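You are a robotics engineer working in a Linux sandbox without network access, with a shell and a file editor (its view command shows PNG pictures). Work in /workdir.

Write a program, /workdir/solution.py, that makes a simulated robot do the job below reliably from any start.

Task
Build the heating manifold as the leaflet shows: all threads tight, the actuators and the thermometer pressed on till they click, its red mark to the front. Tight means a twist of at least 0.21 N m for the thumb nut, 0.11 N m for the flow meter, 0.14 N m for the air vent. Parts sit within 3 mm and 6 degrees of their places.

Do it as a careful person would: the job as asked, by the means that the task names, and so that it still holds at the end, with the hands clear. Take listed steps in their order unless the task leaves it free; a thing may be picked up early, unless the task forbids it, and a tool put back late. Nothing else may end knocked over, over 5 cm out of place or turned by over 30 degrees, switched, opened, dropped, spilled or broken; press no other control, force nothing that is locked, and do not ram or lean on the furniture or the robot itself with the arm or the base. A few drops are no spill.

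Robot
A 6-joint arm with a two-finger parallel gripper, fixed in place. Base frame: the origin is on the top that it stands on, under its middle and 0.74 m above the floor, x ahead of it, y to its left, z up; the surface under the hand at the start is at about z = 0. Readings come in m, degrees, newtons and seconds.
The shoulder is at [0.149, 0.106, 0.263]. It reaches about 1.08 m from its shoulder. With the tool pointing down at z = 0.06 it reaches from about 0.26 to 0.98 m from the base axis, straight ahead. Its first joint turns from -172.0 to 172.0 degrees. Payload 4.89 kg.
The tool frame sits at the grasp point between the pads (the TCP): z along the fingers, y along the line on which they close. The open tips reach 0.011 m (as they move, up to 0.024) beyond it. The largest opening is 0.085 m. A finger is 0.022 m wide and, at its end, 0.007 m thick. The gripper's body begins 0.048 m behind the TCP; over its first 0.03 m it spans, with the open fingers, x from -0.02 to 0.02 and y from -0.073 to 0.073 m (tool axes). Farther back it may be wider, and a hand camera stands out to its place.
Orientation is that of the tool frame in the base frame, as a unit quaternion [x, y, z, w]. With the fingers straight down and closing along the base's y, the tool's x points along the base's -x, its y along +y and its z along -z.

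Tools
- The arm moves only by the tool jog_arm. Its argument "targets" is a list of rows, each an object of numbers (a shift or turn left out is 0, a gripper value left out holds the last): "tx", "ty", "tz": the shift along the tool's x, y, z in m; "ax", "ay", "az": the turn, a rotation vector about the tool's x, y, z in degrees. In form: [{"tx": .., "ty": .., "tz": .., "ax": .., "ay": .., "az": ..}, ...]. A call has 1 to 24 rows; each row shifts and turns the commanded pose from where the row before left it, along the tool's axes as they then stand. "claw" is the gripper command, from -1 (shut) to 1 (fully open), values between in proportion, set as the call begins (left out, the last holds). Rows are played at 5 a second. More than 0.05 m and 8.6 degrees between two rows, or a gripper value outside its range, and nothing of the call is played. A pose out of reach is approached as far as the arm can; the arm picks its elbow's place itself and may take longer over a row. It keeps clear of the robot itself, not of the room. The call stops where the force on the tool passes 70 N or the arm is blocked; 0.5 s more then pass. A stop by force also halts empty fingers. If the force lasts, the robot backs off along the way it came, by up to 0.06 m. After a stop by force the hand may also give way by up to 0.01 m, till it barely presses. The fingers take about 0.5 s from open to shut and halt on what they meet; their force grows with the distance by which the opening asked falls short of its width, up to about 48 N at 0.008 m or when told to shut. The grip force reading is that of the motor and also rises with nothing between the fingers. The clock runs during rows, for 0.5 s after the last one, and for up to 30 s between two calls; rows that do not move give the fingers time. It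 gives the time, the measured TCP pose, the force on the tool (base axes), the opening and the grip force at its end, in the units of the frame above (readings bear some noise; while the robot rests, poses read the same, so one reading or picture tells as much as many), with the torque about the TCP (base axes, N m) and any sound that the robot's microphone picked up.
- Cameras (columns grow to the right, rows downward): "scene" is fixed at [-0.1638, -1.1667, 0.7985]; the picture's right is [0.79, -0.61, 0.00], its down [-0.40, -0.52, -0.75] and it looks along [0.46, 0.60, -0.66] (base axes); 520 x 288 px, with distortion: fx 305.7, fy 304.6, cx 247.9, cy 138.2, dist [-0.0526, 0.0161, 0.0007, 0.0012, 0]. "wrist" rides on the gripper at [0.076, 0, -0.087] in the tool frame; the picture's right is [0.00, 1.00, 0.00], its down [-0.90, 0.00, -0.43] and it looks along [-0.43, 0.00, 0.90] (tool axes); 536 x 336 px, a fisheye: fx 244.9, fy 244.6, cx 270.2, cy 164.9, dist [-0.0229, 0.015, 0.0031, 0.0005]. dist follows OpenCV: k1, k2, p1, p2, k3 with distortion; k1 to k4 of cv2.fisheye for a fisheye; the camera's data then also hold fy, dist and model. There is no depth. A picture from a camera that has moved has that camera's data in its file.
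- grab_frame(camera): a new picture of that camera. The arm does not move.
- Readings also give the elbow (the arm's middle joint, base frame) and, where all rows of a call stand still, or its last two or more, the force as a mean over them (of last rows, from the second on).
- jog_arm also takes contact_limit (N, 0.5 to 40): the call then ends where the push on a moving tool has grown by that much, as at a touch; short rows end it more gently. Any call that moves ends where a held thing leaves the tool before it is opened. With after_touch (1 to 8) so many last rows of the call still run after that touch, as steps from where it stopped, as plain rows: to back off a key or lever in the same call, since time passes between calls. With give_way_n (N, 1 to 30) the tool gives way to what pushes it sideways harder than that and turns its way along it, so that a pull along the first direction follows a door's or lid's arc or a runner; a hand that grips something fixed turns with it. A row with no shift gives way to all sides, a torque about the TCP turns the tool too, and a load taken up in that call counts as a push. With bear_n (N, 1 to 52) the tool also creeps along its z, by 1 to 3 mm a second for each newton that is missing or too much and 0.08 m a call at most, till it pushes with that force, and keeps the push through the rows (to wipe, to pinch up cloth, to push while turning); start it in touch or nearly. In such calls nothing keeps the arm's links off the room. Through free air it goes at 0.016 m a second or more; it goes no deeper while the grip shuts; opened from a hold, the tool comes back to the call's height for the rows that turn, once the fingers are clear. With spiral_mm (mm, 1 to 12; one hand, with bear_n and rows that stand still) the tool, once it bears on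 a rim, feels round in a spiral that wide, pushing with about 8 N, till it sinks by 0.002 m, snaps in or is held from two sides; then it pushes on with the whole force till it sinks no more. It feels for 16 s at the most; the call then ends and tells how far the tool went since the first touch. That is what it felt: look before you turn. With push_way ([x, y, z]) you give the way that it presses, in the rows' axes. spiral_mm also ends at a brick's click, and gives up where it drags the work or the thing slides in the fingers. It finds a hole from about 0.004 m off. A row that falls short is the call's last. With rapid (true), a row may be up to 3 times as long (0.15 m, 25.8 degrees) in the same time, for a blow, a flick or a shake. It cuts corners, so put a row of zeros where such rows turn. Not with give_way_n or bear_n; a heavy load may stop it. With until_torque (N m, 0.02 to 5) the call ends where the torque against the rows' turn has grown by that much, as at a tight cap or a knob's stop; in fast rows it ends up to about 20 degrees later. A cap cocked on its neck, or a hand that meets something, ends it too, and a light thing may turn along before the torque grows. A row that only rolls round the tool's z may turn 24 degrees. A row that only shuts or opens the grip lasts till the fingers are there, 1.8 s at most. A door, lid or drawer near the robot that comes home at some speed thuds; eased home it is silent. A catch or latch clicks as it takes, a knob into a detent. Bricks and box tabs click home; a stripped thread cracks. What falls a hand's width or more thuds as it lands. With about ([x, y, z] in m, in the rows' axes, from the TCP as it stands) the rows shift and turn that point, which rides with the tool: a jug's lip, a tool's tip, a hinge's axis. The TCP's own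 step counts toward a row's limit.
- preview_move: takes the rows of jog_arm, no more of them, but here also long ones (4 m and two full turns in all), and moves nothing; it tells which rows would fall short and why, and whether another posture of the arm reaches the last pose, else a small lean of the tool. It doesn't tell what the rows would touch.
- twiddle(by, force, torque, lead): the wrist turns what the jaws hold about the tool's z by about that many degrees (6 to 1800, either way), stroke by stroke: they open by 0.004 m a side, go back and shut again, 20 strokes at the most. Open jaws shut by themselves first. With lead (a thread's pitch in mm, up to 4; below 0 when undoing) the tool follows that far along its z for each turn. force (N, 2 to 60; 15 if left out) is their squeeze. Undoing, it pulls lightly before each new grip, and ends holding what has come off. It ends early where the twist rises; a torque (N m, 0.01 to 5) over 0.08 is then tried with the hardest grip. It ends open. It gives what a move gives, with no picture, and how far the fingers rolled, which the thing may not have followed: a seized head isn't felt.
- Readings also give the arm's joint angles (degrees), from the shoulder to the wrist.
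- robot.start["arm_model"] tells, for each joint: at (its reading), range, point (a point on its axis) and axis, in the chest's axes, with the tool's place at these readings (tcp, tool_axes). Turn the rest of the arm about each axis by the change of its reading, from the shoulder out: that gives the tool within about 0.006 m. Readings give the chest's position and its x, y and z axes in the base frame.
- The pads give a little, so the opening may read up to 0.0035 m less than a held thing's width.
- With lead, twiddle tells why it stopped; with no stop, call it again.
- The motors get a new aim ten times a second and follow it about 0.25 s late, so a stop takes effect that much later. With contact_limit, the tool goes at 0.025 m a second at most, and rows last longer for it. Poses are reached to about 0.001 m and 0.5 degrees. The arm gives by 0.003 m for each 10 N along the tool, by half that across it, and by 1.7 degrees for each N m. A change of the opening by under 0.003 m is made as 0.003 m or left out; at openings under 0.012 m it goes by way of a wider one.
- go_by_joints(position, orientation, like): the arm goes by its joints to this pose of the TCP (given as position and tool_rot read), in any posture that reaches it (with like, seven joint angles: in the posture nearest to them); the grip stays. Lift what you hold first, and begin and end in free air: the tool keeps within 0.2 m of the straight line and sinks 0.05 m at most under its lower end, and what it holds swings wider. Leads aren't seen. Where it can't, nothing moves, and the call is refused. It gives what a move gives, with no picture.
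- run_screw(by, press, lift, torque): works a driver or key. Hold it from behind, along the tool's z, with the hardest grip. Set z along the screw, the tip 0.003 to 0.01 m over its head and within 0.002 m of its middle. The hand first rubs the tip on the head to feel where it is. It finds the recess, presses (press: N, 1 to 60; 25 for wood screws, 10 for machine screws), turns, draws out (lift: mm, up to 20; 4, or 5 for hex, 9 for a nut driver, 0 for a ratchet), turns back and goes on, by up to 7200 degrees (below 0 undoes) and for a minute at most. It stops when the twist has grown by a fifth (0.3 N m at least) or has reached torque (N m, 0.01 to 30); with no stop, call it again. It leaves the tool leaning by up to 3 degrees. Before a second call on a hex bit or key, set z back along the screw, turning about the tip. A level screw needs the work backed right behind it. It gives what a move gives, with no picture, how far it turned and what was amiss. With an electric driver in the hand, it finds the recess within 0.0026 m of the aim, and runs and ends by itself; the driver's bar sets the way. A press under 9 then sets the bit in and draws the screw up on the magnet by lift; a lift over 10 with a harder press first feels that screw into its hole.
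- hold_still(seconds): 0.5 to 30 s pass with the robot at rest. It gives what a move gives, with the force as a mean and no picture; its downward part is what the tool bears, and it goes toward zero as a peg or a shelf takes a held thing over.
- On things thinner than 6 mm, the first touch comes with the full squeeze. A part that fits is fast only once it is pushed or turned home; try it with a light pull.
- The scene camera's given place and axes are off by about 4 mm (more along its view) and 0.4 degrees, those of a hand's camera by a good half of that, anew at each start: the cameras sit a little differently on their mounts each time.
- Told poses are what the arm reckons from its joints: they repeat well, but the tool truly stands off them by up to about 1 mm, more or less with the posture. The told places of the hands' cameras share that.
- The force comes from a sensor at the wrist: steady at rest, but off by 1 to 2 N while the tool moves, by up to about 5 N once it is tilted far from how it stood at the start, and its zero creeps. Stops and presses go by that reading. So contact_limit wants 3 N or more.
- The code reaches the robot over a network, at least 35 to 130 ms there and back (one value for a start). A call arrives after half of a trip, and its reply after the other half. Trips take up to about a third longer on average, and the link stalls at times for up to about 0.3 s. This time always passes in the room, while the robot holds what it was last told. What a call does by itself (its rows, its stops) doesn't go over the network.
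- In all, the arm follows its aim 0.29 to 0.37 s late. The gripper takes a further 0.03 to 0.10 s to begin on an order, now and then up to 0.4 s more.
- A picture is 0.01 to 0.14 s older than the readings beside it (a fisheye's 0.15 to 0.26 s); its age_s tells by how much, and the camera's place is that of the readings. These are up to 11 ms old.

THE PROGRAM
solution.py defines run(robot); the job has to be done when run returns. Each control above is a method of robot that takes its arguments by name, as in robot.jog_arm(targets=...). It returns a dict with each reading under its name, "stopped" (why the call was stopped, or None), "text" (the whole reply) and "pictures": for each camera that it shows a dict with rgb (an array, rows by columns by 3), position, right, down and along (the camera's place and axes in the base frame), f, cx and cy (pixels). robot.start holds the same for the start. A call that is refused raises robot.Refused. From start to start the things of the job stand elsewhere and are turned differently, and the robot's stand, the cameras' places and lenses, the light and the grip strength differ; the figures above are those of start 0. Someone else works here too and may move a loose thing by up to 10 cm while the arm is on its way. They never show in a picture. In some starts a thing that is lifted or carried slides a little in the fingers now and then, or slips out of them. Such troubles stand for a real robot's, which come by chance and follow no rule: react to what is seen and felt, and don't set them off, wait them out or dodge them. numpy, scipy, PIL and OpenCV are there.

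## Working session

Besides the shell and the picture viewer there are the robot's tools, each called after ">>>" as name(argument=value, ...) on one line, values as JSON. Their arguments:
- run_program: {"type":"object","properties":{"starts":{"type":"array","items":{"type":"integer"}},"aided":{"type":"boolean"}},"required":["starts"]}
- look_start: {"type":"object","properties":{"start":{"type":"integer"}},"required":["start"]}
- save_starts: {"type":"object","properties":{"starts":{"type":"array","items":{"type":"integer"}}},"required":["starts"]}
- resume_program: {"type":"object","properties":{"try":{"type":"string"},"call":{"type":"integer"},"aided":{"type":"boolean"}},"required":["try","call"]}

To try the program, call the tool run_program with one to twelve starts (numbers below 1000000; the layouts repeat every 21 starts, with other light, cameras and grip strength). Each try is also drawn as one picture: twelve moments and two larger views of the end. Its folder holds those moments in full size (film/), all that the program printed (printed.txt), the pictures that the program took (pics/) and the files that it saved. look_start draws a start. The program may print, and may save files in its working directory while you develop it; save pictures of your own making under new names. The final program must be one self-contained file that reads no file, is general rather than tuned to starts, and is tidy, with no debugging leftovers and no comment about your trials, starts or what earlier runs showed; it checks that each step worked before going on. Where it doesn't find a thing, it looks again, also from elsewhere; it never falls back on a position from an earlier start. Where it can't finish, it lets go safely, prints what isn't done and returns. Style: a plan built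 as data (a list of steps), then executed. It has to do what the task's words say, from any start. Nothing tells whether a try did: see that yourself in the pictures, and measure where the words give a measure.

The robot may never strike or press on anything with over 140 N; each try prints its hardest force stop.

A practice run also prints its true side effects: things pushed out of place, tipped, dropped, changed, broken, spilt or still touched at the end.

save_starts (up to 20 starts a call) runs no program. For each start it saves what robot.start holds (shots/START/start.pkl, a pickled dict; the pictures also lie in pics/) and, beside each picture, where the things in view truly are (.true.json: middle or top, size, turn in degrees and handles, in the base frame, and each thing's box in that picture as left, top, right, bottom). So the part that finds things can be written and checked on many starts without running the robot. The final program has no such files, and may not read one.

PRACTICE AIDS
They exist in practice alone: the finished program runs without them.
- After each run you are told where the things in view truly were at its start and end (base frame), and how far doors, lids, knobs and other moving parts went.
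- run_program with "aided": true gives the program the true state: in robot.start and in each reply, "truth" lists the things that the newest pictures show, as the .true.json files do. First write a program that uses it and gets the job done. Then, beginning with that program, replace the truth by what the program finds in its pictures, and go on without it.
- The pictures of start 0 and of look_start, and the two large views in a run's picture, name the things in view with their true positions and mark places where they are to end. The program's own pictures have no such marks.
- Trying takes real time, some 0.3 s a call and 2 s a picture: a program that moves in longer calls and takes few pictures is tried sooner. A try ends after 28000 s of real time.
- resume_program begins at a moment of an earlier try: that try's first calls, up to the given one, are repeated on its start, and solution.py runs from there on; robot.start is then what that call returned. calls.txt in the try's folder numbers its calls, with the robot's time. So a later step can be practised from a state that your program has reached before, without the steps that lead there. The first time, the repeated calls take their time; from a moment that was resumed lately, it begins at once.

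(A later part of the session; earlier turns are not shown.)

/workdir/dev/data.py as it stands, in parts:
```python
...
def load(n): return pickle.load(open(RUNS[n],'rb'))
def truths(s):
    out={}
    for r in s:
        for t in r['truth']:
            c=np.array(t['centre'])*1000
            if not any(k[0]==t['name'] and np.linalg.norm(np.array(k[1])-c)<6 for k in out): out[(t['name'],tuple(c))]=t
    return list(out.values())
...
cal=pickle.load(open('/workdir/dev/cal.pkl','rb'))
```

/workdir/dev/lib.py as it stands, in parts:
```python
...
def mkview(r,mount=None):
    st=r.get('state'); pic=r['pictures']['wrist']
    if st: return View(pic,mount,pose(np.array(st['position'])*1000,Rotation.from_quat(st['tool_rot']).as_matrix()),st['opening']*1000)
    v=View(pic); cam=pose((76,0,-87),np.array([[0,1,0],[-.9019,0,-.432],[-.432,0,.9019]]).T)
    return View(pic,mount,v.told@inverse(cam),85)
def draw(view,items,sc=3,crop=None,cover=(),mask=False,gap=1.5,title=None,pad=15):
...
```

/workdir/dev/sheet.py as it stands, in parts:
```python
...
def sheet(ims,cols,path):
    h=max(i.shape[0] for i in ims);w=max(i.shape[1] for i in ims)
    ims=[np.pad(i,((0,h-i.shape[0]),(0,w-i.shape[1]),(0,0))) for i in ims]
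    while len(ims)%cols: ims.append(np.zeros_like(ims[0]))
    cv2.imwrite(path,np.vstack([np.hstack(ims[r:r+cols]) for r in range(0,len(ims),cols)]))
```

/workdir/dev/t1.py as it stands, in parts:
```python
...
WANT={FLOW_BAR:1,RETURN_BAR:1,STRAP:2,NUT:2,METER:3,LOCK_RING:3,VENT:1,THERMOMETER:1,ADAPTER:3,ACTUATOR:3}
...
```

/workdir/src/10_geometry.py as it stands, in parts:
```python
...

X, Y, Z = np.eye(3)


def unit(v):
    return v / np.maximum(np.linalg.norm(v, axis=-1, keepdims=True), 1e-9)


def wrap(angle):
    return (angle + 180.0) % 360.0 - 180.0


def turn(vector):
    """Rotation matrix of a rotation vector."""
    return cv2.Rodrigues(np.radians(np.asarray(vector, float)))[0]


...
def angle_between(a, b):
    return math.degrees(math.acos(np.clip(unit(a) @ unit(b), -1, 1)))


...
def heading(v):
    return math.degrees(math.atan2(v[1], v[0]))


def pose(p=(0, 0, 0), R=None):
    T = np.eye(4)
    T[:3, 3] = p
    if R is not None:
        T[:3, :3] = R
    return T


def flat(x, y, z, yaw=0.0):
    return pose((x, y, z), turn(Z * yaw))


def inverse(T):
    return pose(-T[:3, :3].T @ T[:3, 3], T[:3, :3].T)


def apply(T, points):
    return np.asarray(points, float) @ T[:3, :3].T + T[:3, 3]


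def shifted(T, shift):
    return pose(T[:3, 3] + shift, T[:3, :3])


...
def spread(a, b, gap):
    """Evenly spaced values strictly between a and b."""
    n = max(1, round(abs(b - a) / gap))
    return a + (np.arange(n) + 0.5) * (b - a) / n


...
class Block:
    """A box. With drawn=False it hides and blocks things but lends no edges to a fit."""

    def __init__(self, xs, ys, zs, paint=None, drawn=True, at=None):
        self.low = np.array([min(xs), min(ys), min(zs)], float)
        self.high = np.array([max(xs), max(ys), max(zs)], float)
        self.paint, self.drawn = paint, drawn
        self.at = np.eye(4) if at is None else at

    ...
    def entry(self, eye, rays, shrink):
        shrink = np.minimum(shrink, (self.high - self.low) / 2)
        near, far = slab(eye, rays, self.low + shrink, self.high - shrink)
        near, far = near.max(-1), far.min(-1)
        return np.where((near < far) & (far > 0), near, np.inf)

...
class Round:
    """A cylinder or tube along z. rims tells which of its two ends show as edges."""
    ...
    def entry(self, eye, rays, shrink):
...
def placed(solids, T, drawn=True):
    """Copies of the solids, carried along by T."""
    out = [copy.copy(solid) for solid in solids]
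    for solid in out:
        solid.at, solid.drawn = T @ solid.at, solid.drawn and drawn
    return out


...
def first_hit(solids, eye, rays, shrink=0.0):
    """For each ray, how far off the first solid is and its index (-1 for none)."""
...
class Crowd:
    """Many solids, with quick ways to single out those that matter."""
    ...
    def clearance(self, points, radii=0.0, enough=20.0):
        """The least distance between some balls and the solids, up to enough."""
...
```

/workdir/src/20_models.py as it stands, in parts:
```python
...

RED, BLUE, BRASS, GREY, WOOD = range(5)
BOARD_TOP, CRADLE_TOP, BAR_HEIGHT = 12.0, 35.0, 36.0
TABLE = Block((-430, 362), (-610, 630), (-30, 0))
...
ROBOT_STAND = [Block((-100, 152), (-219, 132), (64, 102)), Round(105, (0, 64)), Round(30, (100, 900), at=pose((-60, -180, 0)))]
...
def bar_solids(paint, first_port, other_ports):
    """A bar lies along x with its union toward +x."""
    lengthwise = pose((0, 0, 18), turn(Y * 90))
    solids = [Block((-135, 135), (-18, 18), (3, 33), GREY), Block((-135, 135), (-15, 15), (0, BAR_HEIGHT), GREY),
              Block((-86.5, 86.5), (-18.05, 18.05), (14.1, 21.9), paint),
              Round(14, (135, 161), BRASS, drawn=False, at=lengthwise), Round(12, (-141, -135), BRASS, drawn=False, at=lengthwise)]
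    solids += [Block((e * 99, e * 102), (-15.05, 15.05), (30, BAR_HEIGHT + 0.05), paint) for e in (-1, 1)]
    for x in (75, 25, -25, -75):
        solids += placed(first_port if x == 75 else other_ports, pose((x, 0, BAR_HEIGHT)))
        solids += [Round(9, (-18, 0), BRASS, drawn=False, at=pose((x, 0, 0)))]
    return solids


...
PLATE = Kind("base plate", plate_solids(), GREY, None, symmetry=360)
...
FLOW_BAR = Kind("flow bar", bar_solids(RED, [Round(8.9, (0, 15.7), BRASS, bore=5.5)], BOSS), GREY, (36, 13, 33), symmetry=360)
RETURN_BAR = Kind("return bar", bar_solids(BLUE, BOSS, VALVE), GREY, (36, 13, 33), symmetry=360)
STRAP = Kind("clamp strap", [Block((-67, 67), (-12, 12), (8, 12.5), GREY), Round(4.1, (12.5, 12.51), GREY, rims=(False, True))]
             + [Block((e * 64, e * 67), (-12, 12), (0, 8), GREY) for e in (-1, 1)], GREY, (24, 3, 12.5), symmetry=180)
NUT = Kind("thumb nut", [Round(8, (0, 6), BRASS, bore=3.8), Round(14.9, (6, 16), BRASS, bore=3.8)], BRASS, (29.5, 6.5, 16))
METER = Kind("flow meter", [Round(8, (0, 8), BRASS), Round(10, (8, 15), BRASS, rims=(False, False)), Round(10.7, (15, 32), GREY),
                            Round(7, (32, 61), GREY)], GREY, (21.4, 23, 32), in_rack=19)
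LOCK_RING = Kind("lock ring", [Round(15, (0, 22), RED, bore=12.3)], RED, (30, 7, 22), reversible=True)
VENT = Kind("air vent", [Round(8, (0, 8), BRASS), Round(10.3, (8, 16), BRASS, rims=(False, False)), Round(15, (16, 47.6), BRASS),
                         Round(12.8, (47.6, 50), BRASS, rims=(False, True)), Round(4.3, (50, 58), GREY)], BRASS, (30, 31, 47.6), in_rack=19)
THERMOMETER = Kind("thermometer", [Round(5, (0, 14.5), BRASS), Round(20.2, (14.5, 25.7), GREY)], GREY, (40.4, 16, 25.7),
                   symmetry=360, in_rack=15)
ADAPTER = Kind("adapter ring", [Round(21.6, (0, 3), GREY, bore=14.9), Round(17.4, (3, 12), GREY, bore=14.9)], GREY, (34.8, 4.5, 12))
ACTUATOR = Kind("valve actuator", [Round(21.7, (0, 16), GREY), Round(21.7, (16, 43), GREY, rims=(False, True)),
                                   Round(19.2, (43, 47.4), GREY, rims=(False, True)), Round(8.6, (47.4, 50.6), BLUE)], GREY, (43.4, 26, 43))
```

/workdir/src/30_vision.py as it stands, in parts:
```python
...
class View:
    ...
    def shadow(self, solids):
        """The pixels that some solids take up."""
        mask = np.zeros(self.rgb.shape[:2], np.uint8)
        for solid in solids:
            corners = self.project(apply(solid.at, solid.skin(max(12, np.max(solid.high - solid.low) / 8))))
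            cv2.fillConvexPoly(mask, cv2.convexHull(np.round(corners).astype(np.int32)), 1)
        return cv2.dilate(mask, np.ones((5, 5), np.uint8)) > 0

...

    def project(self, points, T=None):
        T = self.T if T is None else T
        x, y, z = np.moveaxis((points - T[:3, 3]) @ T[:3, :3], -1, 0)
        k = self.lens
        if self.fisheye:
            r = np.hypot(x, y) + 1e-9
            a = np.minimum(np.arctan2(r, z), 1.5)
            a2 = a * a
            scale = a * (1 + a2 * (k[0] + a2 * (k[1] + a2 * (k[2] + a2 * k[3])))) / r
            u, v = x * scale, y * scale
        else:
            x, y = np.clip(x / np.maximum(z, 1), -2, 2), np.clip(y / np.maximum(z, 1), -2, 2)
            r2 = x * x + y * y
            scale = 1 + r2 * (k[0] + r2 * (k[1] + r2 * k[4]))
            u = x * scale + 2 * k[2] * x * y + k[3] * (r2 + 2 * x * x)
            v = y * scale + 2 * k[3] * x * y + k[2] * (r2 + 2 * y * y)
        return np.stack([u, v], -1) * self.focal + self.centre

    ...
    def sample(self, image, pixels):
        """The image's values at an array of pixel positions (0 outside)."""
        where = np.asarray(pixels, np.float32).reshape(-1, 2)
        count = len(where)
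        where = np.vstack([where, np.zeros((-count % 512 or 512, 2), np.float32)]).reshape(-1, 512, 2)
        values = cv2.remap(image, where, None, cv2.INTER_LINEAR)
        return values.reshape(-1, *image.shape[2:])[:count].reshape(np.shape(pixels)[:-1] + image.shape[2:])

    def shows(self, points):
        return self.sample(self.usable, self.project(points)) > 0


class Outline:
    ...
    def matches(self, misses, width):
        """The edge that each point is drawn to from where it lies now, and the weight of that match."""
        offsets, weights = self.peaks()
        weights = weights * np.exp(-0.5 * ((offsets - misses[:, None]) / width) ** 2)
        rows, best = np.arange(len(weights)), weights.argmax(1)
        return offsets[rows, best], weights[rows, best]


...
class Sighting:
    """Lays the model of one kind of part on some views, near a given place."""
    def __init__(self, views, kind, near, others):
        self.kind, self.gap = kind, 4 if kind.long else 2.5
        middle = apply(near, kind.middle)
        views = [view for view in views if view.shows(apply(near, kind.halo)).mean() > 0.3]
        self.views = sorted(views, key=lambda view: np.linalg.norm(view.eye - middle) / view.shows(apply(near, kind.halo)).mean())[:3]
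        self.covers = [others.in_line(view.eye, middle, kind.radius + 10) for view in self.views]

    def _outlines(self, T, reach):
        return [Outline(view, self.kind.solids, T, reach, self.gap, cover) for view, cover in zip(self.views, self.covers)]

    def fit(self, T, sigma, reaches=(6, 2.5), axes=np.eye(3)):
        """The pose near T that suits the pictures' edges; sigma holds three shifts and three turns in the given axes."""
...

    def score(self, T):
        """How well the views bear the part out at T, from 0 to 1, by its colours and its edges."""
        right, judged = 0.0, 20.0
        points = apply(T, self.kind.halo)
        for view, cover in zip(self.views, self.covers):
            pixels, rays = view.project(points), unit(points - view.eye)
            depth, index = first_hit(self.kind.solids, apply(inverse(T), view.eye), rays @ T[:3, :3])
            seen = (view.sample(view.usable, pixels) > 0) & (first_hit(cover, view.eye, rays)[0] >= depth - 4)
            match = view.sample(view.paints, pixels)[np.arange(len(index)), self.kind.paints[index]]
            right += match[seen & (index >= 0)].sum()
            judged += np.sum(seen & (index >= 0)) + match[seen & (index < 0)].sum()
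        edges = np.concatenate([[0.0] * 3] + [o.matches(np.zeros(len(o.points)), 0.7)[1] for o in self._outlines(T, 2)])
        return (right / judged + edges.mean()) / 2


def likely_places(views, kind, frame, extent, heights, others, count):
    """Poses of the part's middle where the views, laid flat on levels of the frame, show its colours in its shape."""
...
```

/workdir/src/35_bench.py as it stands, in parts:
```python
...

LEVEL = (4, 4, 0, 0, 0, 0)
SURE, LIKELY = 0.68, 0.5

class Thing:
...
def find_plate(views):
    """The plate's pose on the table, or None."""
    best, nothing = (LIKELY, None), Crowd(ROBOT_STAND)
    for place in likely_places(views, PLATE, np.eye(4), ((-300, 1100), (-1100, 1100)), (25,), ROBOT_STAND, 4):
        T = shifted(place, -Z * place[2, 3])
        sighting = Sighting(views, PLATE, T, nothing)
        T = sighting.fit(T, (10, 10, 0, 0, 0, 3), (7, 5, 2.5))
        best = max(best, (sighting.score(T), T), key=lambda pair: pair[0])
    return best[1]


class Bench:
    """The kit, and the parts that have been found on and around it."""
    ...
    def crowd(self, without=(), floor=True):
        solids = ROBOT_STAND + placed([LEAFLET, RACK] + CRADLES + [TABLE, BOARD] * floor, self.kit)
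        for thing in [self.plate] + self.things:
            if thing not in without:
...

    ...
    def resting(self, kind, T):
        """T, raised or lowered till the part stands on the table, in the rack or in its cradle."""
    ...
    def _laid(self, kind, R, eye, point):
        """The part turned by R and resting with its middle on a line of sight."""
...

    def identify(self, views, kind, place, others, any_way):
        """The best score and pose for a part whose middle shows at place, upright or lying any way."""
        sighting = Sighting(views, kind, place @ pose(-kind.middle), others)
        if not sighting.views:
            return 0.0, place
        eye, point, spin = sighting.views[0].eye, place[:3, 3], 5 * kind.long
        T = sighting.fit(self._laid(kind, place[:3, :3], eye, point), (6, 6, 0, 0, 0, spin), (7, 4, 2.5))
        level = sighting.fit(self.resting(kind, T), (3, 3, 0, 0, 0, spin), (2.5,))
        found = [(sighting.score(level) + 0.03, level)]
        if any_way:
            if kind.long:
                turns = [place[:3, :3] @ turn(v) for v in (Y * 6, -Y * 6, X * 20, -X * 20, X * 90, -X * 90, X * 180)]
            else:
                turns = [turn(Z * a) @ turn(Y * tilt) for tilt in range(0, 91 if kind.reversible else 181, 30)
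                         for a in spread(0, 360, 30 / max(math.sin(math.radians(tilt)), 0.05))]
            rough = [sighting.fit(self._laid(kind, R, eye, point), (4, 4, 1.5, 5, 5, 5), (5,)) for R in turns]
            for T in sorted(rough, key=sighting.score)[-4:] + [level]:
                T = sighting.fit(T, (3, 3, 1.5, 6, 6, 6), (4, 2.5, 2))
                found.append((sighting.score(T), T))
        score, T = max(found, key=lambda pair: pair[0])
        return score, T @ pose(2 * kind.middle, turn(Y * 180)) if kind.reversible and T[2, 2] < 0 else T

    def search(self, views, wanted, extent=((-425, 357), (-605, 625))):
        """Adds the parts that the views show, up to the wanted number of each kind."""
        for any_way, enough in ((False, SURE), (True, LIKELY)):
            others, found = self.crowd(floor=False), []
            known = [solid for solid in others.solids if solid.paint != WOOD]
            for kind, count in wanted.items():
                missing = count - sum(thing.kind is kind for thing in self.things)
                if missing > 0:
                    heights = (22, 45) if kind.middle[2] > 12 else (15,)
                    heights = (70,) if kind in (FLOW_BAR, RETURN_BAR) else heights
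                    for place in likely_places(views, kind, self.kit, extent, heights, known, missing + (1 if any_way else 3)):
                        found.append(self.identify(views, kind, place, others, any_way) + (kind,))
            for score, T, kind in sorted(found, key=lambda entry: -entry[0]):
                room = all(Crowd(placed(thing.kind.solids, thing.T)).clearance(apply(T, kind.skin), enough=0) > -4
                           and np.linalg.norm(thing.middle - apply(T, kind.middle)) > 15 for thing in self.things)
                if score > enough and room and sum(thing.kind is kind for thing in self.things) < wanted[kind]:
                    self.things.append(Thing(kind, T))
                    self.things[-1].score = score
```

```bash
cd /workdir/dev && cat > t2.py <<'E'
from t1 import *
def parts(S,T):
    e=np.concatenate([[0.0]*3]+[o.matches(np.zeros(len(o.points)),0.7)[1] for o in S._outlines(T,2)]).mean()
    return '%.2f/%.2f'%(2*S.score(T)-e,e)
ims=[]
for n in (0,4,9,15):
    s=load(n);K,M=cal[n];T=truths(s); V=[mkview(r,M) for r in s[1:10]]; b=Bench(K); o=b.crowd(floor=False); out=[]
    L=[(FLOW_BAR,K@flat(7.5,244.5,35,180)),(RETURN_BAR,K@flat(7.5,324.5,35,180)),(VENT,K@flat(60,-195,19)),(THERMOMETER,K@flat(120,-195,15)),(METER,K@flat(0,-195,19))]
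    L+=[(ACTUATOR,flat(t['centre'][0]*1000,t['centre'][1]*1000,12)) for t in T if t['name']=='valve actuator']
    for k,P in L:
        S=Sighting(V,k,P,o); Q=S.fit(P,(3,3,0,0,0,3*k.long),(4,2.5)); out.append('%s %s n%d d%.1f'%(k.name[:6],parts(S,Q),len(S.views),np.linalg.norm((Q-P)[:3,3])))
        if n in(0,9) and S.views: ims.append(draw(S.views[0],[(k.solids,Q)],sc=1.6 if k.long else 5,crop='auto',gap=S.gap,pad=6))
    print(n,out)
    for k in (ACTUATOR,VENT):
        print(k.name,[np.round((inverse(K)@p)[:3,3]).astype(int).tolist() for p in likely_places(V,k,K,((-425, 357), (-605, 625)),(22,45),[x for x in o.solids if x.paint!=WOOD],6)])
sheet(ims,4,'../v/s0.png')
E
python t2.py
```

```text
0 ['flow b 0.51/0.62 n3 d0.9', 'return 0.57/0.61 n3 d0.9', 'air ve 0.74/0.66 n3 d0.2', 'thermo 0.74/0.65 n3 d0.8', 'flow m 0.60/0.74 n3 d0.2', 'valve  0.76/0.68 n2 d0.3', 'valve  0.75/0.67 n3 d0.4']
valve actuator [[91, -416, 45], [115, -320, 22], [118, -191, 45], [4, -338, 22], [-128, -257, 22], [-104, -401, 45]]
air vent [[169, -260, 22], [-149, 322, 45], [175, -377, 22], [-146, 244, 45], [-17, 319, 45], [58, -191, 45]]
4 ['flow b 0.50/0.68 n3 d0.8', 'return 0.55/0.64 n3 d0.6', 'air ve 0.69/0.69 n3 d0.3', 'thermo 0.72/0.70 n3 d0.9', 'flow m 0.55/0.68 n3 d0.3', 'valve  0.72/0.70 n3 d0.7', 'valve  0.72/0.72 n3 d0.6']
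valve actuator [[100, -410, 45], [118, -194, 45], [1, -323, 22], [127, -317, 22], [-8, -422, 45], [-89, -416, 45]]
air vent [[67, -260, 22], [-149, 322, 45], [-146, 244, 45], [175, -221, 22], [85, 301, 45], [85, 469, 22]]
9 ['flow b 0.48/0.63 n3 d1.1', 'return 0.55/0.62 n3 d1.0', 'air ve 0.73/0.62 n3 d0.3', 'thermo 0.70/0.55 n3 d1.1', 'flow m 0.56/0.73 n3 d0.3', 'valve  0.73/0.72 n2 d1.5', 'valve  0.75/0.71 n3 d1.6']
valve actuator [[91, -413, 45], [115, -191, 45], [-161, -350, 22], [-20, -269, 22], [-122, 319, 22], [160, -290, 22]]
air vent [[157, -242, 22], [55, -272, 22], [-149, 322, 45], [58, -194, 45], [-146, 244, 45], [-17, 316, 45]]
15 ['flow b 0.48/0.61 n3 d0.9', 'return 0.52/0.61 n3 d0.4', 'air ve 0.71/0.63 n3 d0.1', 'thermo 0.72/0.65 n3 d0.7', 'flow m 0.55/0.74 n3 d0.3', 'valve  0.72/0.74 n3 d0.9', 'valve  0.76/0.73 n2 d0.8']
valve actuator [[91, -416, 45], [115, -191, 45], [151, -359, 22], [70, -329, 22], [-149, -20, 22], [1, -416, 45]]
air vent [[160, -305, 22], [112, -257, 22], [-149, 325, 45], [-146, 244, 45], [61, -200, 45], [-17, 319, 45]]
```

View /workdir/v/s0.png

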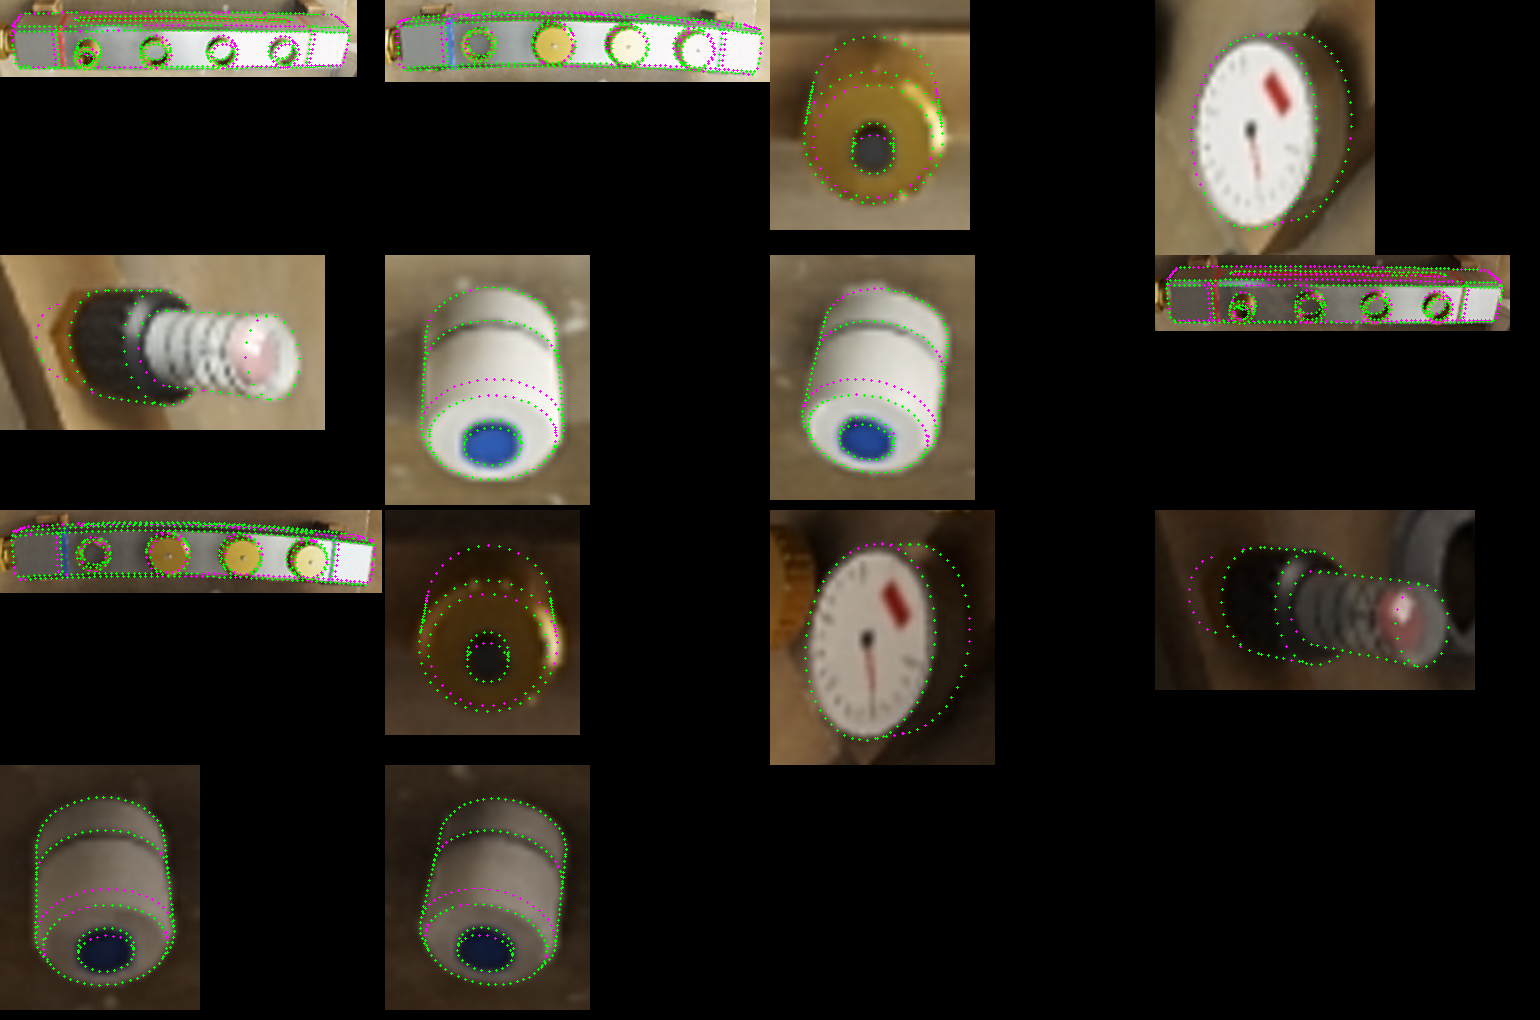

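```bash
cd /workdir && python - <<'E'
p='src/30_vision.py'; s=open(p).read()
s=s[:s.index('    def score(self, T):')]+'''    def _colour_match(self, T, shifts):
        """For each shift of T: how well the part's colours fill its shape and end at its border."""
        right, judged = 0.0, 10.0
        points, middle = apply(T, self.kind.halo), apply(T, self.kind.middle)
        for view, cover in zip(self.views, self.covers):
            eye, rays = apply(inverse(T), view.eye), unit(points - view.eye)
            depth, index = first_hit(self.kind.solids, eye, rays @ T[:3, :3], 0.8)
            around = first_hit(self.kind.solids, eye, rays @ T[:3, :3], -2.0)[1] < 0
            counts = (around | (index >= 0)) & (self.kind.paints[index] != ANY) & (first_hit(cover, view.eye, rays)[0] >= depth - 4)
            pixels = view.project(points[counts]) + (view.project(middle + shifts) - view.project(middle))[:, None]
            seen = view.sample(view.usable, pixels)
            match = seen * view.sample(view.paints, pixels)[:, np.arange(counts.sum()), self.kind.paints[index[counts]]]
            right = right + match @ ~around[counts]
            judged = judged + (0.2 + 0.8 * seen) @ ~around[counts] + match @ around[counts]
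        return right / judged * np.ones(len(shifts))

    def align(self, T, reach, axes=(X, Y)):
        """The best colour match, and the pose for it, among shifts of T along two axes."""
        steps = np.linspace(-reach, reach, 9)
        shifts = (steps[:, None, None] * axes[0] + steps[:, None] * axes[1]).reshape(-1, 3)
        match = self._colour_match(T, shifts) - 1e-3 * np.linalg.norm(shifts, axis=1)
        return match.max(), shifted(T, shifts[match.argmax()])

    def score(self, T):
        """How well the views bear the part out at T, from 0 to 1, by its colours and its edges."""
        edges = np.concatenate([[0.0] * 3] + [o.matches(np.zeros(len(o.points)), 0.7)[1] for o in self._outlines(T, 2)])
        return (self._colour_match(T, np.zeros((1, 3)))[0] + edges.mean()) / 2


class Chart:
    """The colours that views agree on over a level of some frame, leaving out what known solids account for."""

    def __init__(self, views, weights, frame, extent, height, cell):
        self.frame, self.height, self.cell = frame, height, cell
        self.xs, self.ys = np.meshgrid(np.arange(*extent[0], cell), np.arange(*extent[1], cell), indexing="ij")
        points = apply(frame, np.dstack([self.xs, self.ys, self.xs * 0 + height]))
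        total, seen = 0.0, 0.2
        for view, weight in zip(views, weights):
            pixels = view.project(points).astype(np.float32)
            weight = cv2.remap(weight, pixels, None, cv2.INTER_NEAREST)
            total, seen = total + weight * cv2.remap(view.paints, pixels, None, cv2.INTER_LINEAR), seen + weight
        self.paints = total / seen

    def spots(self, paint):
        """Small patches of one colour, as rows of score, x, y, z and yaw."""
        near, wide = (cv2.GaussianBlur(self.paints[..., paint], (0, 0), size / self.cell) for size in (10, 25))
        scores = near - wide
        i, j = np.nonzero((scores > 0.07) & (scores >= cv2.dilate(scores, np.ones((5, 5)))))
        return np.c_[scores[i, j], self.xs[i, j], self.ys[i, j], i * 0 + self.height, i * 0]

    def shapes(self, kind):
        """Places and turns where the colours suit a long part seen from above, as rows like those of spots."""
        top = kind.halo[kind.halo[:, 2] == kind.halo[:, 2].max()]
        probes = np.vstack([top * (0.93, 0.75, 1), top[::2] * (1.1, 1.3, 1)])
        index = first_hit(kind.solids, Z * 5000, unit(probes - Z * 5000))[1]
        groups = np.where(index < 0, -1, kind.paints[index])
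        worth = [(-1 if g < 0 else 1 if g == kind.paint else 0.4) / np.sum(groups == g) for g in groups]
        pad, size = math.ceil(1.4 * kind.radius / self.cell), math.ceil(20 / self.cell)
        level = np.pad(self.paints, ((pad, pad), (pad, pad), (0, 1)))
        i, j = np.nonzero(cv2.blur(self.paints[..., kind.paint] + self.paints[..., BRASS], (size, size)) > 0.5)
        found = []
        for yaw in range(0, kind.symmetry, 6):
            di, dj = np.round(probes @ turn(Z * yaw)[:2].T / self.cell).astype(int).T + pad
            scores = sum(w * level[i + a, j + b, paint] for a, b, paint, w in zip(di, dj, kind.paints[index], worth))
            found.append(np.c_[scores, self.xs[i, j], self.ys[i, j], i * 0 + self.height, i * 0 + yaw][scores > 0.2])
        return np.vstack(found)

    def best(self, rows, count, apart):
        """The poses of the best rows that lie apart or face opposite ways."""
        places = []
        while len(rows) and len(places) < count:
            row = rows[rows[:, 0].argmax()]
            places.append(self.frame @ flat(*row[1:]))
            rows = rows[(np.hypot(*(rows[:, 1:3] - row[1:3]).T) > apart) | (np.abs(wrap(rows[:, 4] - row[4])) > 90)]
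        return places


def unexplained(view, solids):
    """For each colour, the pixels where it can't be owed to one of the solids."""
    free = view.usable * ~view.shadow([solid for solid in solids if solid.paint == ANY])
    return np.dstack([free * ~view.shadow([s for s in solids if s.paint == paint]) for paint in range(ANY)]).astype(np.float32)
'''
open(p,'w').write(s)
p='src/20_models.py'; s=open(p).read()
s=s.replace("RED, BLUE, BRASS, GREY, WOOD = range(5)\n","")
s=s.replace("Block((-135, 135), (-18, 18), (3, 33), GREY)","Block((-135, 135), (-18, 18), (3, 33))")
s=s.replace("Round(10, (8, 15), BRASS, rims=(False, False)), Round(10.7, (15, 32), GREY),\n                            Round(7, (32, 61), GREY)]","Round(10, (8, 15), BRASS, drawn=False), Round(10.7, (15, 32), GREY),\n                            Round(7, (32, 52), GREY, rims=(False, False)), Round(7, (52, 61), rims=(False, True))]")
s=s.replace("Round(10.3, (8, 16), BRASS, rims=(False, False))","Round(10.3, (8, 16), BRASS, drawn=False)")
s=s.replace("Round(20.2, (14.5, 25.7), GREY)]","Round(20.2, (14.5, 25.5), rims=(True, False)),\n                                   Round(19.5, (24, 25.7), GREY, rims=(False, True))]")
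s=s.replace("Round(21.7, (16, 43), GREY, rims=(False, True))","Round(21.7, (16, 43), GREY, rims=(False, False))")
open(p,'w').write(s)
p='src/10_geometry.py'; s=open(p).read()
s=s.replace("paint=None","paint=ANY").replace("X, Y, Z = np.eye(3)\n","X, Y, Z = np.eye(3)\nRED, BLUE, BRASS, GREY, ANY, WOOD = range(6)\n")
open(p,'w').write(s)
p='src/35_bench.py'; s=open(p).read()
s=s.replace('''    best, nothing = (LIKELY, None), Crowd(ROBOT_STAND)
    for place in likely_places(views, PLATE, np.eye(4), ((-300, 1100), (-1100, 1100)), (25,), ROBOT_STAND, 4):
        T = shifted(place, -Z * place[2, 3])
        sighting = Sighting(views, PLATE, T, nothing)
        T = sighting.fit(T, (10, 10, 0, 0, 0, 3), (7, 5, 2.5))''','''    chart = Chart(views, [unexplained(view, ROBOT_STAND) for view in views], np.eye(4), ((-300, 1100), (-1100, 1100)), 25, 8)
    best = (LIKELY, None)
    for place in chart.best(chart.shapes(PLATE), 4, 60):
        T = shifted(place, -Z * chart.height)
        sighting = Sighting(views, PLATE, T, Crowd(ROBOT_STAND))
        T = sighting.fit(sighting.align(T, 16)[1], (10, 10, 0, 0, 0, 3), (7, 5, 2.5))''')
s=s[:s.index('    def identify')]+'''    def identify(self, views, kind, place, others, any_way):
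        """The best score and pose for a part whose middle shows near place, upright or lying any way."""
        sighting = Sighting(views, kind, place @ pose(-kind.middle), others)
        if not sighting.views:
            return 0.0, place
        eye, point, spin = sighting.views[0].eye, place[:3, 3], 5 * kind.long
        match, T = sighting.align(self._laid(kind, place[:3, :3], eye, point), 16)
        if match < 0.3:
            return 0.0, T
        T = sighting.fit(self.resting(kind, T), (6, 6, 0, 0, 0, spin), (5, 3))
        level = sighting.fit(self.resting(kind, T), (3, 3, 0, 0, 0, spin), (2.5,))
        found = [(sighting.score(level) + 0.03, level)]
        if any_way:
            if kind.long:
                turns = [level[:3, :3] @ turn(v) for v in (Y * 6, -Y * 6, X * 20, -X * 20, X * 90, -X * 90)]
            else:
                turns = [turn(Z * a) @ turn(Y * tilt) for tilt in range(0, 91 if kind.reversible else 181, 30)
                         for a in spread(0, 360, 30 / max(math.sin(math.radians(tilt)), 0.05))]
            point = (point + apply(level, kind.middle)) / 2
            rough = sorted((sighting.align(self._laid(kind, R, eye, point), 10) for R in turns), key=lambda pair: -pair[0])
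            for T in [level] + [T for _, T in rough[:6]]:
                T = sighting.fit(T, (3, 3, 1.5, 6, 6, 6), (4, 2.5, 2))
                found.append((sighting.score(T), T))
        score, T = max(found, key=lambda pair: pair[0])
        return score, T @ pose(2 * kind.middle, turn(Y * 180)) if kind.reversible and T[2, 2] < 0 else T

    def search(self, views, wanted, extent=((-425, 357), (-605, 625))):
        """Adds the parts that the views show, up to the wanted number of each kind."""
        def missing(kind):
            return wanted[kind] - sum(thing.kind is kind for thing in self.things)

        for long, any_way, enough in ((True, True, LIKELY), (False, False, SURE), (False, True, LIKELY)):
            kinds = [kind for kind in wanted if kind.long == long and missing(kind) > 0]
            if not kinds:
                continue
            others, found = self.crowd(floor=False), []
            weights = [unexplained(view, others.solids) for view in views]
            low, high = (Chart(views, weights, self.kit, extent, z, 4) for z in (20, 70 if long else 45))
            for kind in kinds:
                if long:
                    places = low.best((low if kind is STRAP else high).shapes(kind), missing(kind) + 3, 40)
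                else:
                    count = sum(missing(other) for other in kinds if other.paint == kind.paint) + (2 if any_way else 4)
                    places = low.best(np.vstack([low.spots(kind.paint), high.spots(kind.paint)]), count, 25)
                found += [self.identify(views, kind, place, others, any_way) + (kind,) for place in places]
            for score, T, kind in sorted(found, key=lambda entry: -entry[0]):
                if score > enough and missing(kind) > 0 and self._has_room(kind, T):
                    self.things.append(Thing(kind, T))
                    self.things[-1].score = score

    def _has_room(self, kind, T):
        """Whether a part at T would be clear of those already known."""
        core = apply(T, kind.middle + 0.6 * (kind.skin - kind.middle))
        return all(Crowd(placed(thing.kind.solids, thing.T)).clearance(core, enough=1) > 0 for thing in self.things)
'''
s=s.replace("LEVEL = (4, 4, 0, 0, 0, 0)\nSURE, LIKELY = 0.68, 0.5","SURE, LIKELY = 0.75, 0.58")
open(p,'w').write(s)
E
cd dev && python t1.py 0 4 9 15
```

```text
0 plate [-1.1 -2.1 -0. ] 1.4 16.1 16 clamp  0.83 d1 | fbar 0.67 d1 | return 0.63 d1 | thumb  0.87 d1 | valve  0.86 [  90 -400   37] t0 | lock r 0.85 d1 | lock r 0.85 d1 | lock r 0.82 d1 | thermo 0.82 [ 120 -194   28] t0 | adapte 0.81 d1 | valve  0.81 d1 | valve  0.79 d1 | air ve 0.76 [  60 -195   48] t0 | adapte 0.76 d0 | thumb  0.72 d8 t24/18 | adapte 0.71 d0
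4 plate [-3.5  2.3  0. ] 1.1 18.6 16 clamp  0.86 d1 | fbar 0.67 d1 | return 0.66 d1 | lock r 0.86 d1 | valve  0.84 [  98 -395   37] t0 | valve  0.83 d1 | thermo 0.80 [ 120 -194   28] t0 | adapte 0.80 d1 | valve  0.76 d1 | adapte 0.75 d1 | lock r 0.83 d1 t30/29 | thumb  0.79 d0 t68/68 | lock r 0.74 d0 | air ve 0.74 [  60 -195   48] t0 | thumb  0.74 d1 | adapte 0.64 d4 t32/33
9 plate [-2.7 -3.8  0. ] 0.6 13.6 15 clamp  0.84 d1 t5/5 | fbar 0.66 d1 | return 0.64 d1 | valve  0.87 [  90 -399   37] t0 | lock r 0.86 d1 | lock r 0.84 d1 | valve  0.81 d2 | thumb  0.79 d1 | adapte 0.78 d2 | valve  0.78 d2 | thermo 0.77 [ 120 -194   28] t0 | thumb  0.75 d1 | adapte 0.75 d2 | lock r 0.82 d3 t90/90 | air ve 0.74 [  60 -195   48] t0
15 plate [-4.3 -3.8  0. ] 0.7 14.5 15 clamp  0.80 d1 t10/5 | clamp  0.67 d3 t5/5 | return 0.65 d2 t3/0 | fbar 0.61 d1 | valve  0.89 [  90 -400   37] t0 | valve  0.84 d1 | lock r 0.84 d1 | lock r 0.83 d1 | thermo 0.81 [ 120 -194   28] t0 | thumb  0.80 d1 | valve  0.79 d1 | thumb  0.79 d1 | adapte 0.76 d1 | lock r 0.85 d1 t90/90 | air ve 0.72 [  60 -195   48] t0
```

```bash
cd /workdir/dev && python -m cProfile -s tottime t1.py 0 | head -24 | cut -c1-150; cat > t3.py <<'E'
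from t1 import *
n=int(sys.argv[1]); s=load(n);K,M=cal[n];T=truths(s)
old=Bench.identify
def idf(self,views,kind,place,others,any_way):
    r=old(self,views,kind,place,others,any_way)
    if kind.name in sys.argv[2:]: print(kind.name,any_way,np.round((inverse(K)@place)[:3,3]),round(heading((inverse(K)@place)[:3,0])),'->%.2f'%r[0],np.round((inverse(K)@r[1])[:3,3]),round(angle_between(r[1][:3,2],Z)))
    return r
Bench.identify=idf
V=[mkview(r,M) for r in s[1:10]]; b=Bench(K); b.search(V,WANT)
E
python t3.py 0 'flow meter' 'clamp strap'
```

```text
0 plate [-1.1 -2.1 -0. ] 1.3 18.2 16 clamp  0.83 d1 | fbar 0.67 d1 | return 0.63 d1 | thumb  0.87 d1 | valve  0.86 [  90 -400   37] t0 | lock r 0.85 d
         9279932 function calls (9260650 primitive calls) in 20.054 seconds

   Ordered by: internal time

   ncalls  tottime  percall  cumtime  percall filename:lineno(function)
   105630    2.518    0.000    2.518    0.000 {method 'reduce' of 'numpy.ufunc' objects}
    70410    2.344    0.000    2.344    0.000 30_vision.py:272(<genexpr>)
    18777    1.163    0.000    1.163    0.000 {remap}
    34319    1.126    0.000    1.728    0.000 30_vision.py:57(project)
      900    1.124    0.001    4.928    0.005 30_vision.py:209(_colour_match)
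    36919    1.110    0.000    1.435    0.000 10_geometry.py:137(entry)
    66326    0.947    0.000    0.954    0.000 10_geometry.py:76(slab)
    76078    0.920    0.000    1.300    0.000 _index_tricks_impl.py:344(__getitem__)
    12044    0.564    0.000    5.163    0.000 10_geometry.py:184(first_hit)
     2552    0.471    0.000    8.185    0.003 30_vision.py:101(__init__)
    67611    0.352    0.000    0.366    0.000 10_geometry.py:57(apply)
     8344    0.346    0.000    1.990    0.000 10_geometry.py:149(edges)
    87876    0.324    0.000    0.585    0.000 _shape_base_impl.py:1211(tile)
     6380    0.300    0.000    0.344    0.000 30_vision.py:131(peaks)
    29407    0.289    0.000    3.102    0.000 10_geometry.py:96(entry)
     5104    0.275    0.000    1.104    0.000 10_geometry.py:102(edges)
    44165    0.229    0.000    0.307    0.000 10_geometry.py:70(spread)
   125395    0.213    0.000    0.291    0.000 _twodim_base_impl.py:176(eye)
clamp strap True [-85. 407.  20.] 0 ->0.82 [-82. 405.  12.] 0
clamp strap True [-85. 403.  20.] 174 ->0.83 [-82. 405.  12.] 0
clamp strap True [-417. -441.   20.] 90 ->0.48 [-433. -444.    4.] 26
clamp strap True [347. 295.  20.] 90 ->0.56 [372. 284.   1.] 24
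clamp strap True [-417. -397.   20.] 90 ->0.45 [-440. -411.    3.] 35
flow meter False [ 119. -193.   45.] 0 ->0.47 [ 112. -197.   19.] 0
flow meter False [ 19. 419.  20.] 0 ->0.00 [ 12. 415.  12.] 0
flow meter False [-101. -381.   20.] 0 ->0.34 [ -93. -377.   12.] 0
flow meter False [  -1. -405.   20.] 0 ->0.33 [  -7. -380.   12.] 0
flow meter False [  91. -385.   45.] 0 ->0.36 [ 101. -390.   12.] 0
flow meter False [103. 459.  20.] 0 ->0.00 [113. 459.   0.] 0
flow meter False [-125. -249.   20.] 0 ->0.31 [-120. -236.   12.] 0
flow meter False [355. 335.  20.] 0 ->0.00 [354. 340.   0.] 0
flow meter False [ 111. -309.   20.] 0 ->0.34 [ 106. -305.   12.] 0
flow meter False [355. 251.  20.] 0 ->0.00 [358. 267.   0.] 0
flow meter False [355. 415.  20.] 0 ->0.25 [357. 418.   0.] 0
flow meter False [   3. -329.   20.] 0 ->0.00 [  -1. -320.   12.] 0
flow meter False [355. 515.  20.] 0 ->0.00 [357. 521.   0.] 0
flow meter False [-425. -125.   20.] 0 ->0.00 [-426. -132.    0.] 0
flow meter True [ 19. 419.  20.] 0 ->0.00 [ 12. 415.  12.] 0
flow meter True [103. 459.  20.] 0 ->0.00 [113. 459.   0.] 0
flow meter True [-125. -249.   20.] 0 ->0.35 [-151. -257.   20.] 84
flow meter True [355. 335.  20.] 0 ->0.00 [354. 340.   0.] 0
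flow meter True [355. 251.  20.] 0 ->0.00 [358. 267.   0.] 0
flow meter True [   3. -329.   20.] 0 ->0.00 [  -1. -320.   12.] 0
flow meter True [355. 415.  20.] 0 ->0.32 [370. 392.   8.] 66
```

```bash
cd /workdir && python - <<'E'
p='src/30_vision.py'; s=open(p).read()
s=s.replace('''        level = np.pad(self.paints, ((pad, pad), (pad, pad), (0, 1)))
        i, j = np.nonzero(cv2.blur(self.paints[..., kind.paint] + self.paints[..., BRASS], (size, size)) > 0.5)
''','''        level = np.pad(self.paints, ((pad, pad), (pad, pad), (0, 1)))
        i, j = np.nonzero(cv2.blur(self.paints[..., kind.paint] + self.paints[..., BRASS], (size, size)) > 0.5)
        cells = np.ravel_multi_index((i, j, 0 * i), level.shape)[:, None]
''')
s=s.replace('''            scores = sum(w * level[i + a, j + b, paint] for a, b, paint, w in zip(di, dj, kind.paints[index], worth))
''','''            scores = level.take(cells + np.ravel_multi_index((di, dj, kind.paints[index]), level.shape)) @ np.float32(worth)
''')
s=s.replace('''    def best(self, rows, count, apart):
        """The poses of the best rows that lie apart or face opposite ways."""''','''    def best(self, rows, count, apart):
        """The poses of the best rows that lie apart or face opposite ways."""''')
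s=s.replace('''def unexplained(view, solids):
    """For each colour, the pixels where it can't be owed to one of the solids."""
    free = view.usable * ~view.shadow([solid for solid in solids if solid.paint == ANY])
''','''def unexplained(view, solids, within=1):
    """For each colour, the pixels where it can't be owed to one of the solids."""
    free = view.usable * within * ~view.shadow([solid for solid in solids if solid.paint == ANY])
''')
s=s.replace('''    def project(self''','''    def looks_on(self, block, frame):
        """The pixels whose rays meet the top of a block."""
        v, u = np.mgrid[2:self.rgb.shape[0]:4, 2:self.rgb.shape[1]:4]
        rays = self.rays(np.c_[u.ravel(), v.ravel()]) @ frame[:3, :3]
        hit = np.isfinite(block.entry(apply(inverse(frame), self.eye), rays, 10.0))
        return cv2.resize(np.uint8(hit.reshape(u.shape)), self.rgb.shape[1::-1], interpolation=cv2.INTER_NEAREST)

    def project(self''')
s=s.replace('''        views = [view for view in views if view.shows(apply(near, kind.halo)).mean() > 0.3]
        self.views = sorted(views, key=lambda view: np.linalg.norm(view.eye - middle) / view.shows(apply(near, kind.halo)).mean())[:3]
''','''        shares = {view: view.shows(apply(near, kind.halo[::7])).mean() for view in views}
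        views = [view for view in views if shares[view] > 0.3]
        self.views = sorted(views, key=lambda view: np.sum((view.eye - middle) ** 2 * (2, 2, 1)) / shares[view] ** 3)[:2]
''')
open(p,'w').write(s)
p='src/35_bench.py'; s=open(p).read()
s=s.replace("unexplained(view, others.solids)","unexplained(view, others.solids, view.looks_on(TABLE, self.kit))")
s=s.replace('''                    count = sum(missing(other) for other in kinds if other.paint == kind.paint) + (2 if any_way else 4)
''','''                    count = sum(missing(other) for other in kinds if other.paint == kind.paint) + (1 if any_way else 5)
''')
s=s.replace("if match < 0.3:","if match < (0.3 if any_way and not kind.long else 0.45):")
s=s.replace("missing(kind) + 3, 40)","2 * missing(kind) + 2, 40)")
s=s.replace('''        if any_way:
            if kind.long:''','''        if any_way and (found[0][0] > 0.5 or not kind.long):
            if kind.long:''')
s=s.replace("for _, T in rough[:6]]","for match, T in rough[:3 if kind.long else 6] if match > 0.45]")
open(p,'w').write(s)
E
cd dev && python t1.py 0 4 9 15 1 2 & cd /workdir/dev; python t1.py 3 6 7 11 17 18 19 > /tmp/o2; wait; cat /tmp/o2
```

```text
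0 plate [-1.1 -2.1 -0. ] 1.3 9.8 19 clamp  0.83 d1 | clamp  0.82 d2 t7/6 | return 0.68 d1 | fbar 0.66 d1 | valve  0.86 [  90 -400   37] t0 | lock r 0.86 d1 | thumb  0.85 d0 | lock r 0.84 d0 | thermo 0.83 [ 120 -194   28] t0 | valve  0.83 d1 | lock r 0.82 d1 | adapte 0.81 d1 | valve  0.81 d1 | adapte 0.80 d0 | adapte 0.78 d0 | thumb  0.76 d4 t23/18 | air ve 0.73 [  60 -195   48] t0 | flow m 0.68 d1 | flow m 0.68 d1
4 plate [-3.5  2.3  0. ] 1.3 10.8 17 clamp  0.86 d1 | return 0.72 d1 | fbar 0.71 d1 | lock r 0.86 d1 | thumb  0.85 d1 | valve  0.84 [  98 -395   37] t0 | lock r 0.84 d0 | valve  0.83 d1 | thermo 0.81 [ 120 -194   28] t0 | adapte 0.80 d1 | adapte 0.79 d1 | valve  0.77 d1 | lock r 0.81 d1 t30/29 | thumb  0.77 d2 t67/68 | adapte 0.75 d2 t34/33 | air ve 0.72 [  60 -195   48] t0 | flow m 0.67 d1
9 plate [-2.7 -3.8  0. ] 0.6 7.6 20 clamp  0.84 d1 t5/5 | return 0.68 d1 | fbar 0.65 d1 | clamp  0.58 d2 t9/5 | valve  0.87 [  90 -399   37] t0 | lock r 0.85 d1 | valve  0.83 d2 | lock r 0.82 d1 | valve  0.82 d2 | thumb  0.79 d1 | thumb  0.79 d1 | adapte 0.77 d1 | thermo 0.76 [ 120 -194   28] t0 | adapte 0.76 d2 | adapte 0.75 d2 | lock r 0.82 d3 t90/90 | air ve 0.73 [  60 -195   48] t0 | flow m 0.71 [   0 -195   49] t2 | flow m 0.70 d1 | flow m 0.67 d1
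15 plate [-4.3 -3.8  0. ] 0.5 9.0 20 clamp  0.85 d1 t6/5 | clamp  0.80 d1 t10/5 | return 0.71 d1 | fbar 0.66 d1 | valve  0.89 [  90 -400   37] t0 | lock r 0.84 d1 | valve  0.84 d1 | lock r 0.84 d1 | thumb  0.83 d1 | thumb  0.82 d1 | adapte 0.81 d1 | thermo 0.81 [ 120 -194   28] t0 | valve  0.80 d1 | adapte 0.76 d1 | lock r 0.87 d1 t90/90 | adapte 0.73 d1 | air ve 0.71 [  60 -195   48] t0 | flow m 0.70 d1 | flow m 0.69 d1 | flow m 0.67 [   0 -195   50] t1
1 plate [-0.1  4.6 -0. ] 0.7 9.4 19 clamp  0.84 d1 | clamp  0.69 d1 t8/5 | return 0.69 d1 | fbar 0.59 d19 | lock r 0.83 d0 | thumb  0.83 d1 | thumb  0.82 d1 | lock r 0.80 d0 | valve  0.79 d1 | thermo 0.78 [ 120 -194   28] t0 | valve  0.77 [  94 -406   37] t0 | adapte 0.76 d1 | valve  0.76 d2 | lock r 0.83 d2 t88/90 | adapte 0.74 d1 | adapte 0.70 d2 | air ve 0.70 [  60 -195   48] t0 | flow m 0.62 d1 | flow m 0.62 d1
2 plate [-3.2 -1.4 -0.2] 1.0 10.8 19 clamp  0.84 d1 | clamp  0.78 d6 t0/5 | return 0.72 d1 | fbar 0.71 d1 | thumb  0.84 d0 | lock r 0.83 d1 | valve  0.83 [  90 -400   37] t0 | adapte 0.83 d0 | lock r 0.81 d1 | lock r 0.81 d1 | valve  0.81 d1 | adapte 0.80 d0 | thermo 0.79 [ 120 -194   28] t0 | valve  0.79 d1 | thumb  0.75 d1 | air ve 0.72 [  60 -195   48] t0 | adapte 0.67 d2 t27/23 | flow m 0.65 d1 | flow m 0.63 d1
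3 plate [-2.1 -1.4 -0. ] 1.3 10.9 20 clamp  0.85 d1 | clamp  0.78 d6 t0/5 | return 0.70 d2 | fbar 0.64 d2 | thumb  0.85 d1 | lock r 0.84 d1 | lock r 0.82 d1 | valve  0.80 [  90 -399   37] t0 | thermo 0.80 [ 120 -194   28] t0 | valve  0.79 d2 | thumb  0.78 d1 | adapte 0.77 d2 | valve  0.75 d2 | lock r 0.83 d2 t88/90 | air ve 0.75 [  60 -195   48] t0 | adapte 0.74 d2 | flow m 0.72 d1 | adapte 0.70 d2 | flow m 0.69 d1 | flow m 0.69 d1
6 plate [1.3 0.9 0.3] 1.0 10.1 16 clamp  0.88 d2 | return 0.71 d2 | fbar 0.66 d1 | thumb  0.86 d1 | lock r 0.84 d1 | thumb  0.84 d1 | valve  0.83 [  90 -399   37] t0 | valve  0.83 d1 | lock r 0.82 d1 | thermo 0.80 [ 120 -194   28] t0 | adapte 0.80 d1 | valve  0.80 d1 | lock r 0.83 d0 t34/33 | adapte 0.77 d4 t29/26 | air ve 0.76 [  60 -195   48] t0 | flow m 0.68 d1
7 plate [-3.  -1.3 -0.2] 0.7 10.6 19 clamp  0.85 d1 | clamp  0.82 d1 t4/8 | return 0.69 d1 | fbar 0.64 d1 | thumb  0.84 d1 | lock r 0.83 d1 | lock r 0.82 d1 | thumb  0.81 d1 | lock r 0.81 d0 | valve  0.79 d1 | thermo 0.78 [ 120 -194   28] t0 | valve  0.78 [  99 -410   37] t0 | valve  0.76 d1 | adapte 0.74 d1 | adapte 0.73 d1 | air ve 0.73 [  60 -195   48] t0 | adapte 0.72 d1 | flow m 0.62 d1 | flow m 0.61 d2
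11 plate [-2.   2.5 -0.2] 0.8 10.1 20 clamp  0.85 d1 | clamp  0.79 d6 t0/5 | return 0.71 d2 | fbar 0.68 d2 | thumb  0.89 d2 | lock r 0.86 d1 | lock r 0.86 d1 | valve  0.84 d1 | lock r 0.84 d1 | valve  0.82 [  90 -399   37] t0 | adapte 0.80 d2 | thermo 0.78 [ 120 -194   28] t0 | adapte 0.78 d1 | valve  0.76 d2 | air ve 0.76 [  60 -195   48] t0 | adapte 0.79 d1 t31/29 | thumb  0.78 d5 t59/58 | flow m 0.67 d1 | flow m 0.67 d2 | flow m 0.59 [  -1 -196   51] t6
17 plate [-0.2 -1.5  0.2] 1.2 9.5 19 clamp  0.84 d1 | clamp  0.75 d1 t7/5 | return 0.71 d1 | fbar 0.66 d0 | valve  0.86 [  90 -400   37] t0 | thumb  0.85 d0 | valve  0.84 d1 | lock r 0.82 d0 | lock r 0.82 d0 | thermo 0.82 [ 120 -194   28] t0 | thumb  0.81 d0 | adapte 0.79 d0 | valve  0.79 d1 | adapte 0.77 d1 | lock r 0.86 d1 t88/90 | adapte 0.71 d3 t22/18 | air ve 0.71 [  60 -195   48] t0 | flow m 0.68 d1 | flow m 0.63 d1
18 plate [  0.2  -1.1 179.9] 0.6 10.2 19 clamp  0.81 d2 | clamp  0.78 d2 t7/5 | return 0.65 d2 | fbar 0.62 d2 | lock r 0.82 d2 | thumb  0.81 d2 | thumb  0.80 d1 | valve  0.78 d2 | valve  0.77 [  90 -399   37] t0 | thermo 0.77 [ 120 -194   28] t0 | valve  0.75 d2 | lock r 0.80 d2 t87/90 | adapte 0.73 d1 | air ve 0.72 [  60 -195   48] t0 | adapte 0.71 d1 | adapte 0.71 d2 | lock r 0.65 d2 t86/90 | flow m 0.62 [  -1 -196   49] t3 | flow m 0.59 d2
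19 plate [-1.2 -2.3 -0.1] 0.6 9.0 19 clamp  0.81 d1 | clamp  0.80 d1 t8/5 | return 0.69 d1 | fbar 0.65 d1 | thumb  0.85 d2 | lock r 0.84 d1 | lock r 0.81 d1 | lock r 0.81 d1 | valve  0.80 [  89 -399   37] t0 | valve  0.80 d2 | valve  0.78 d2 | thermo 0.78 [ 120 -194   28] t0 | adapte 0.75 d2 | adapte 0.73 d2 | adapte 0.73 d1 | air ve 0.69 [  60 -195   48] t0 | flow m 0.64 d1 | flow m 0.64 d1 | thumb  0.61 d3 t91/90
```

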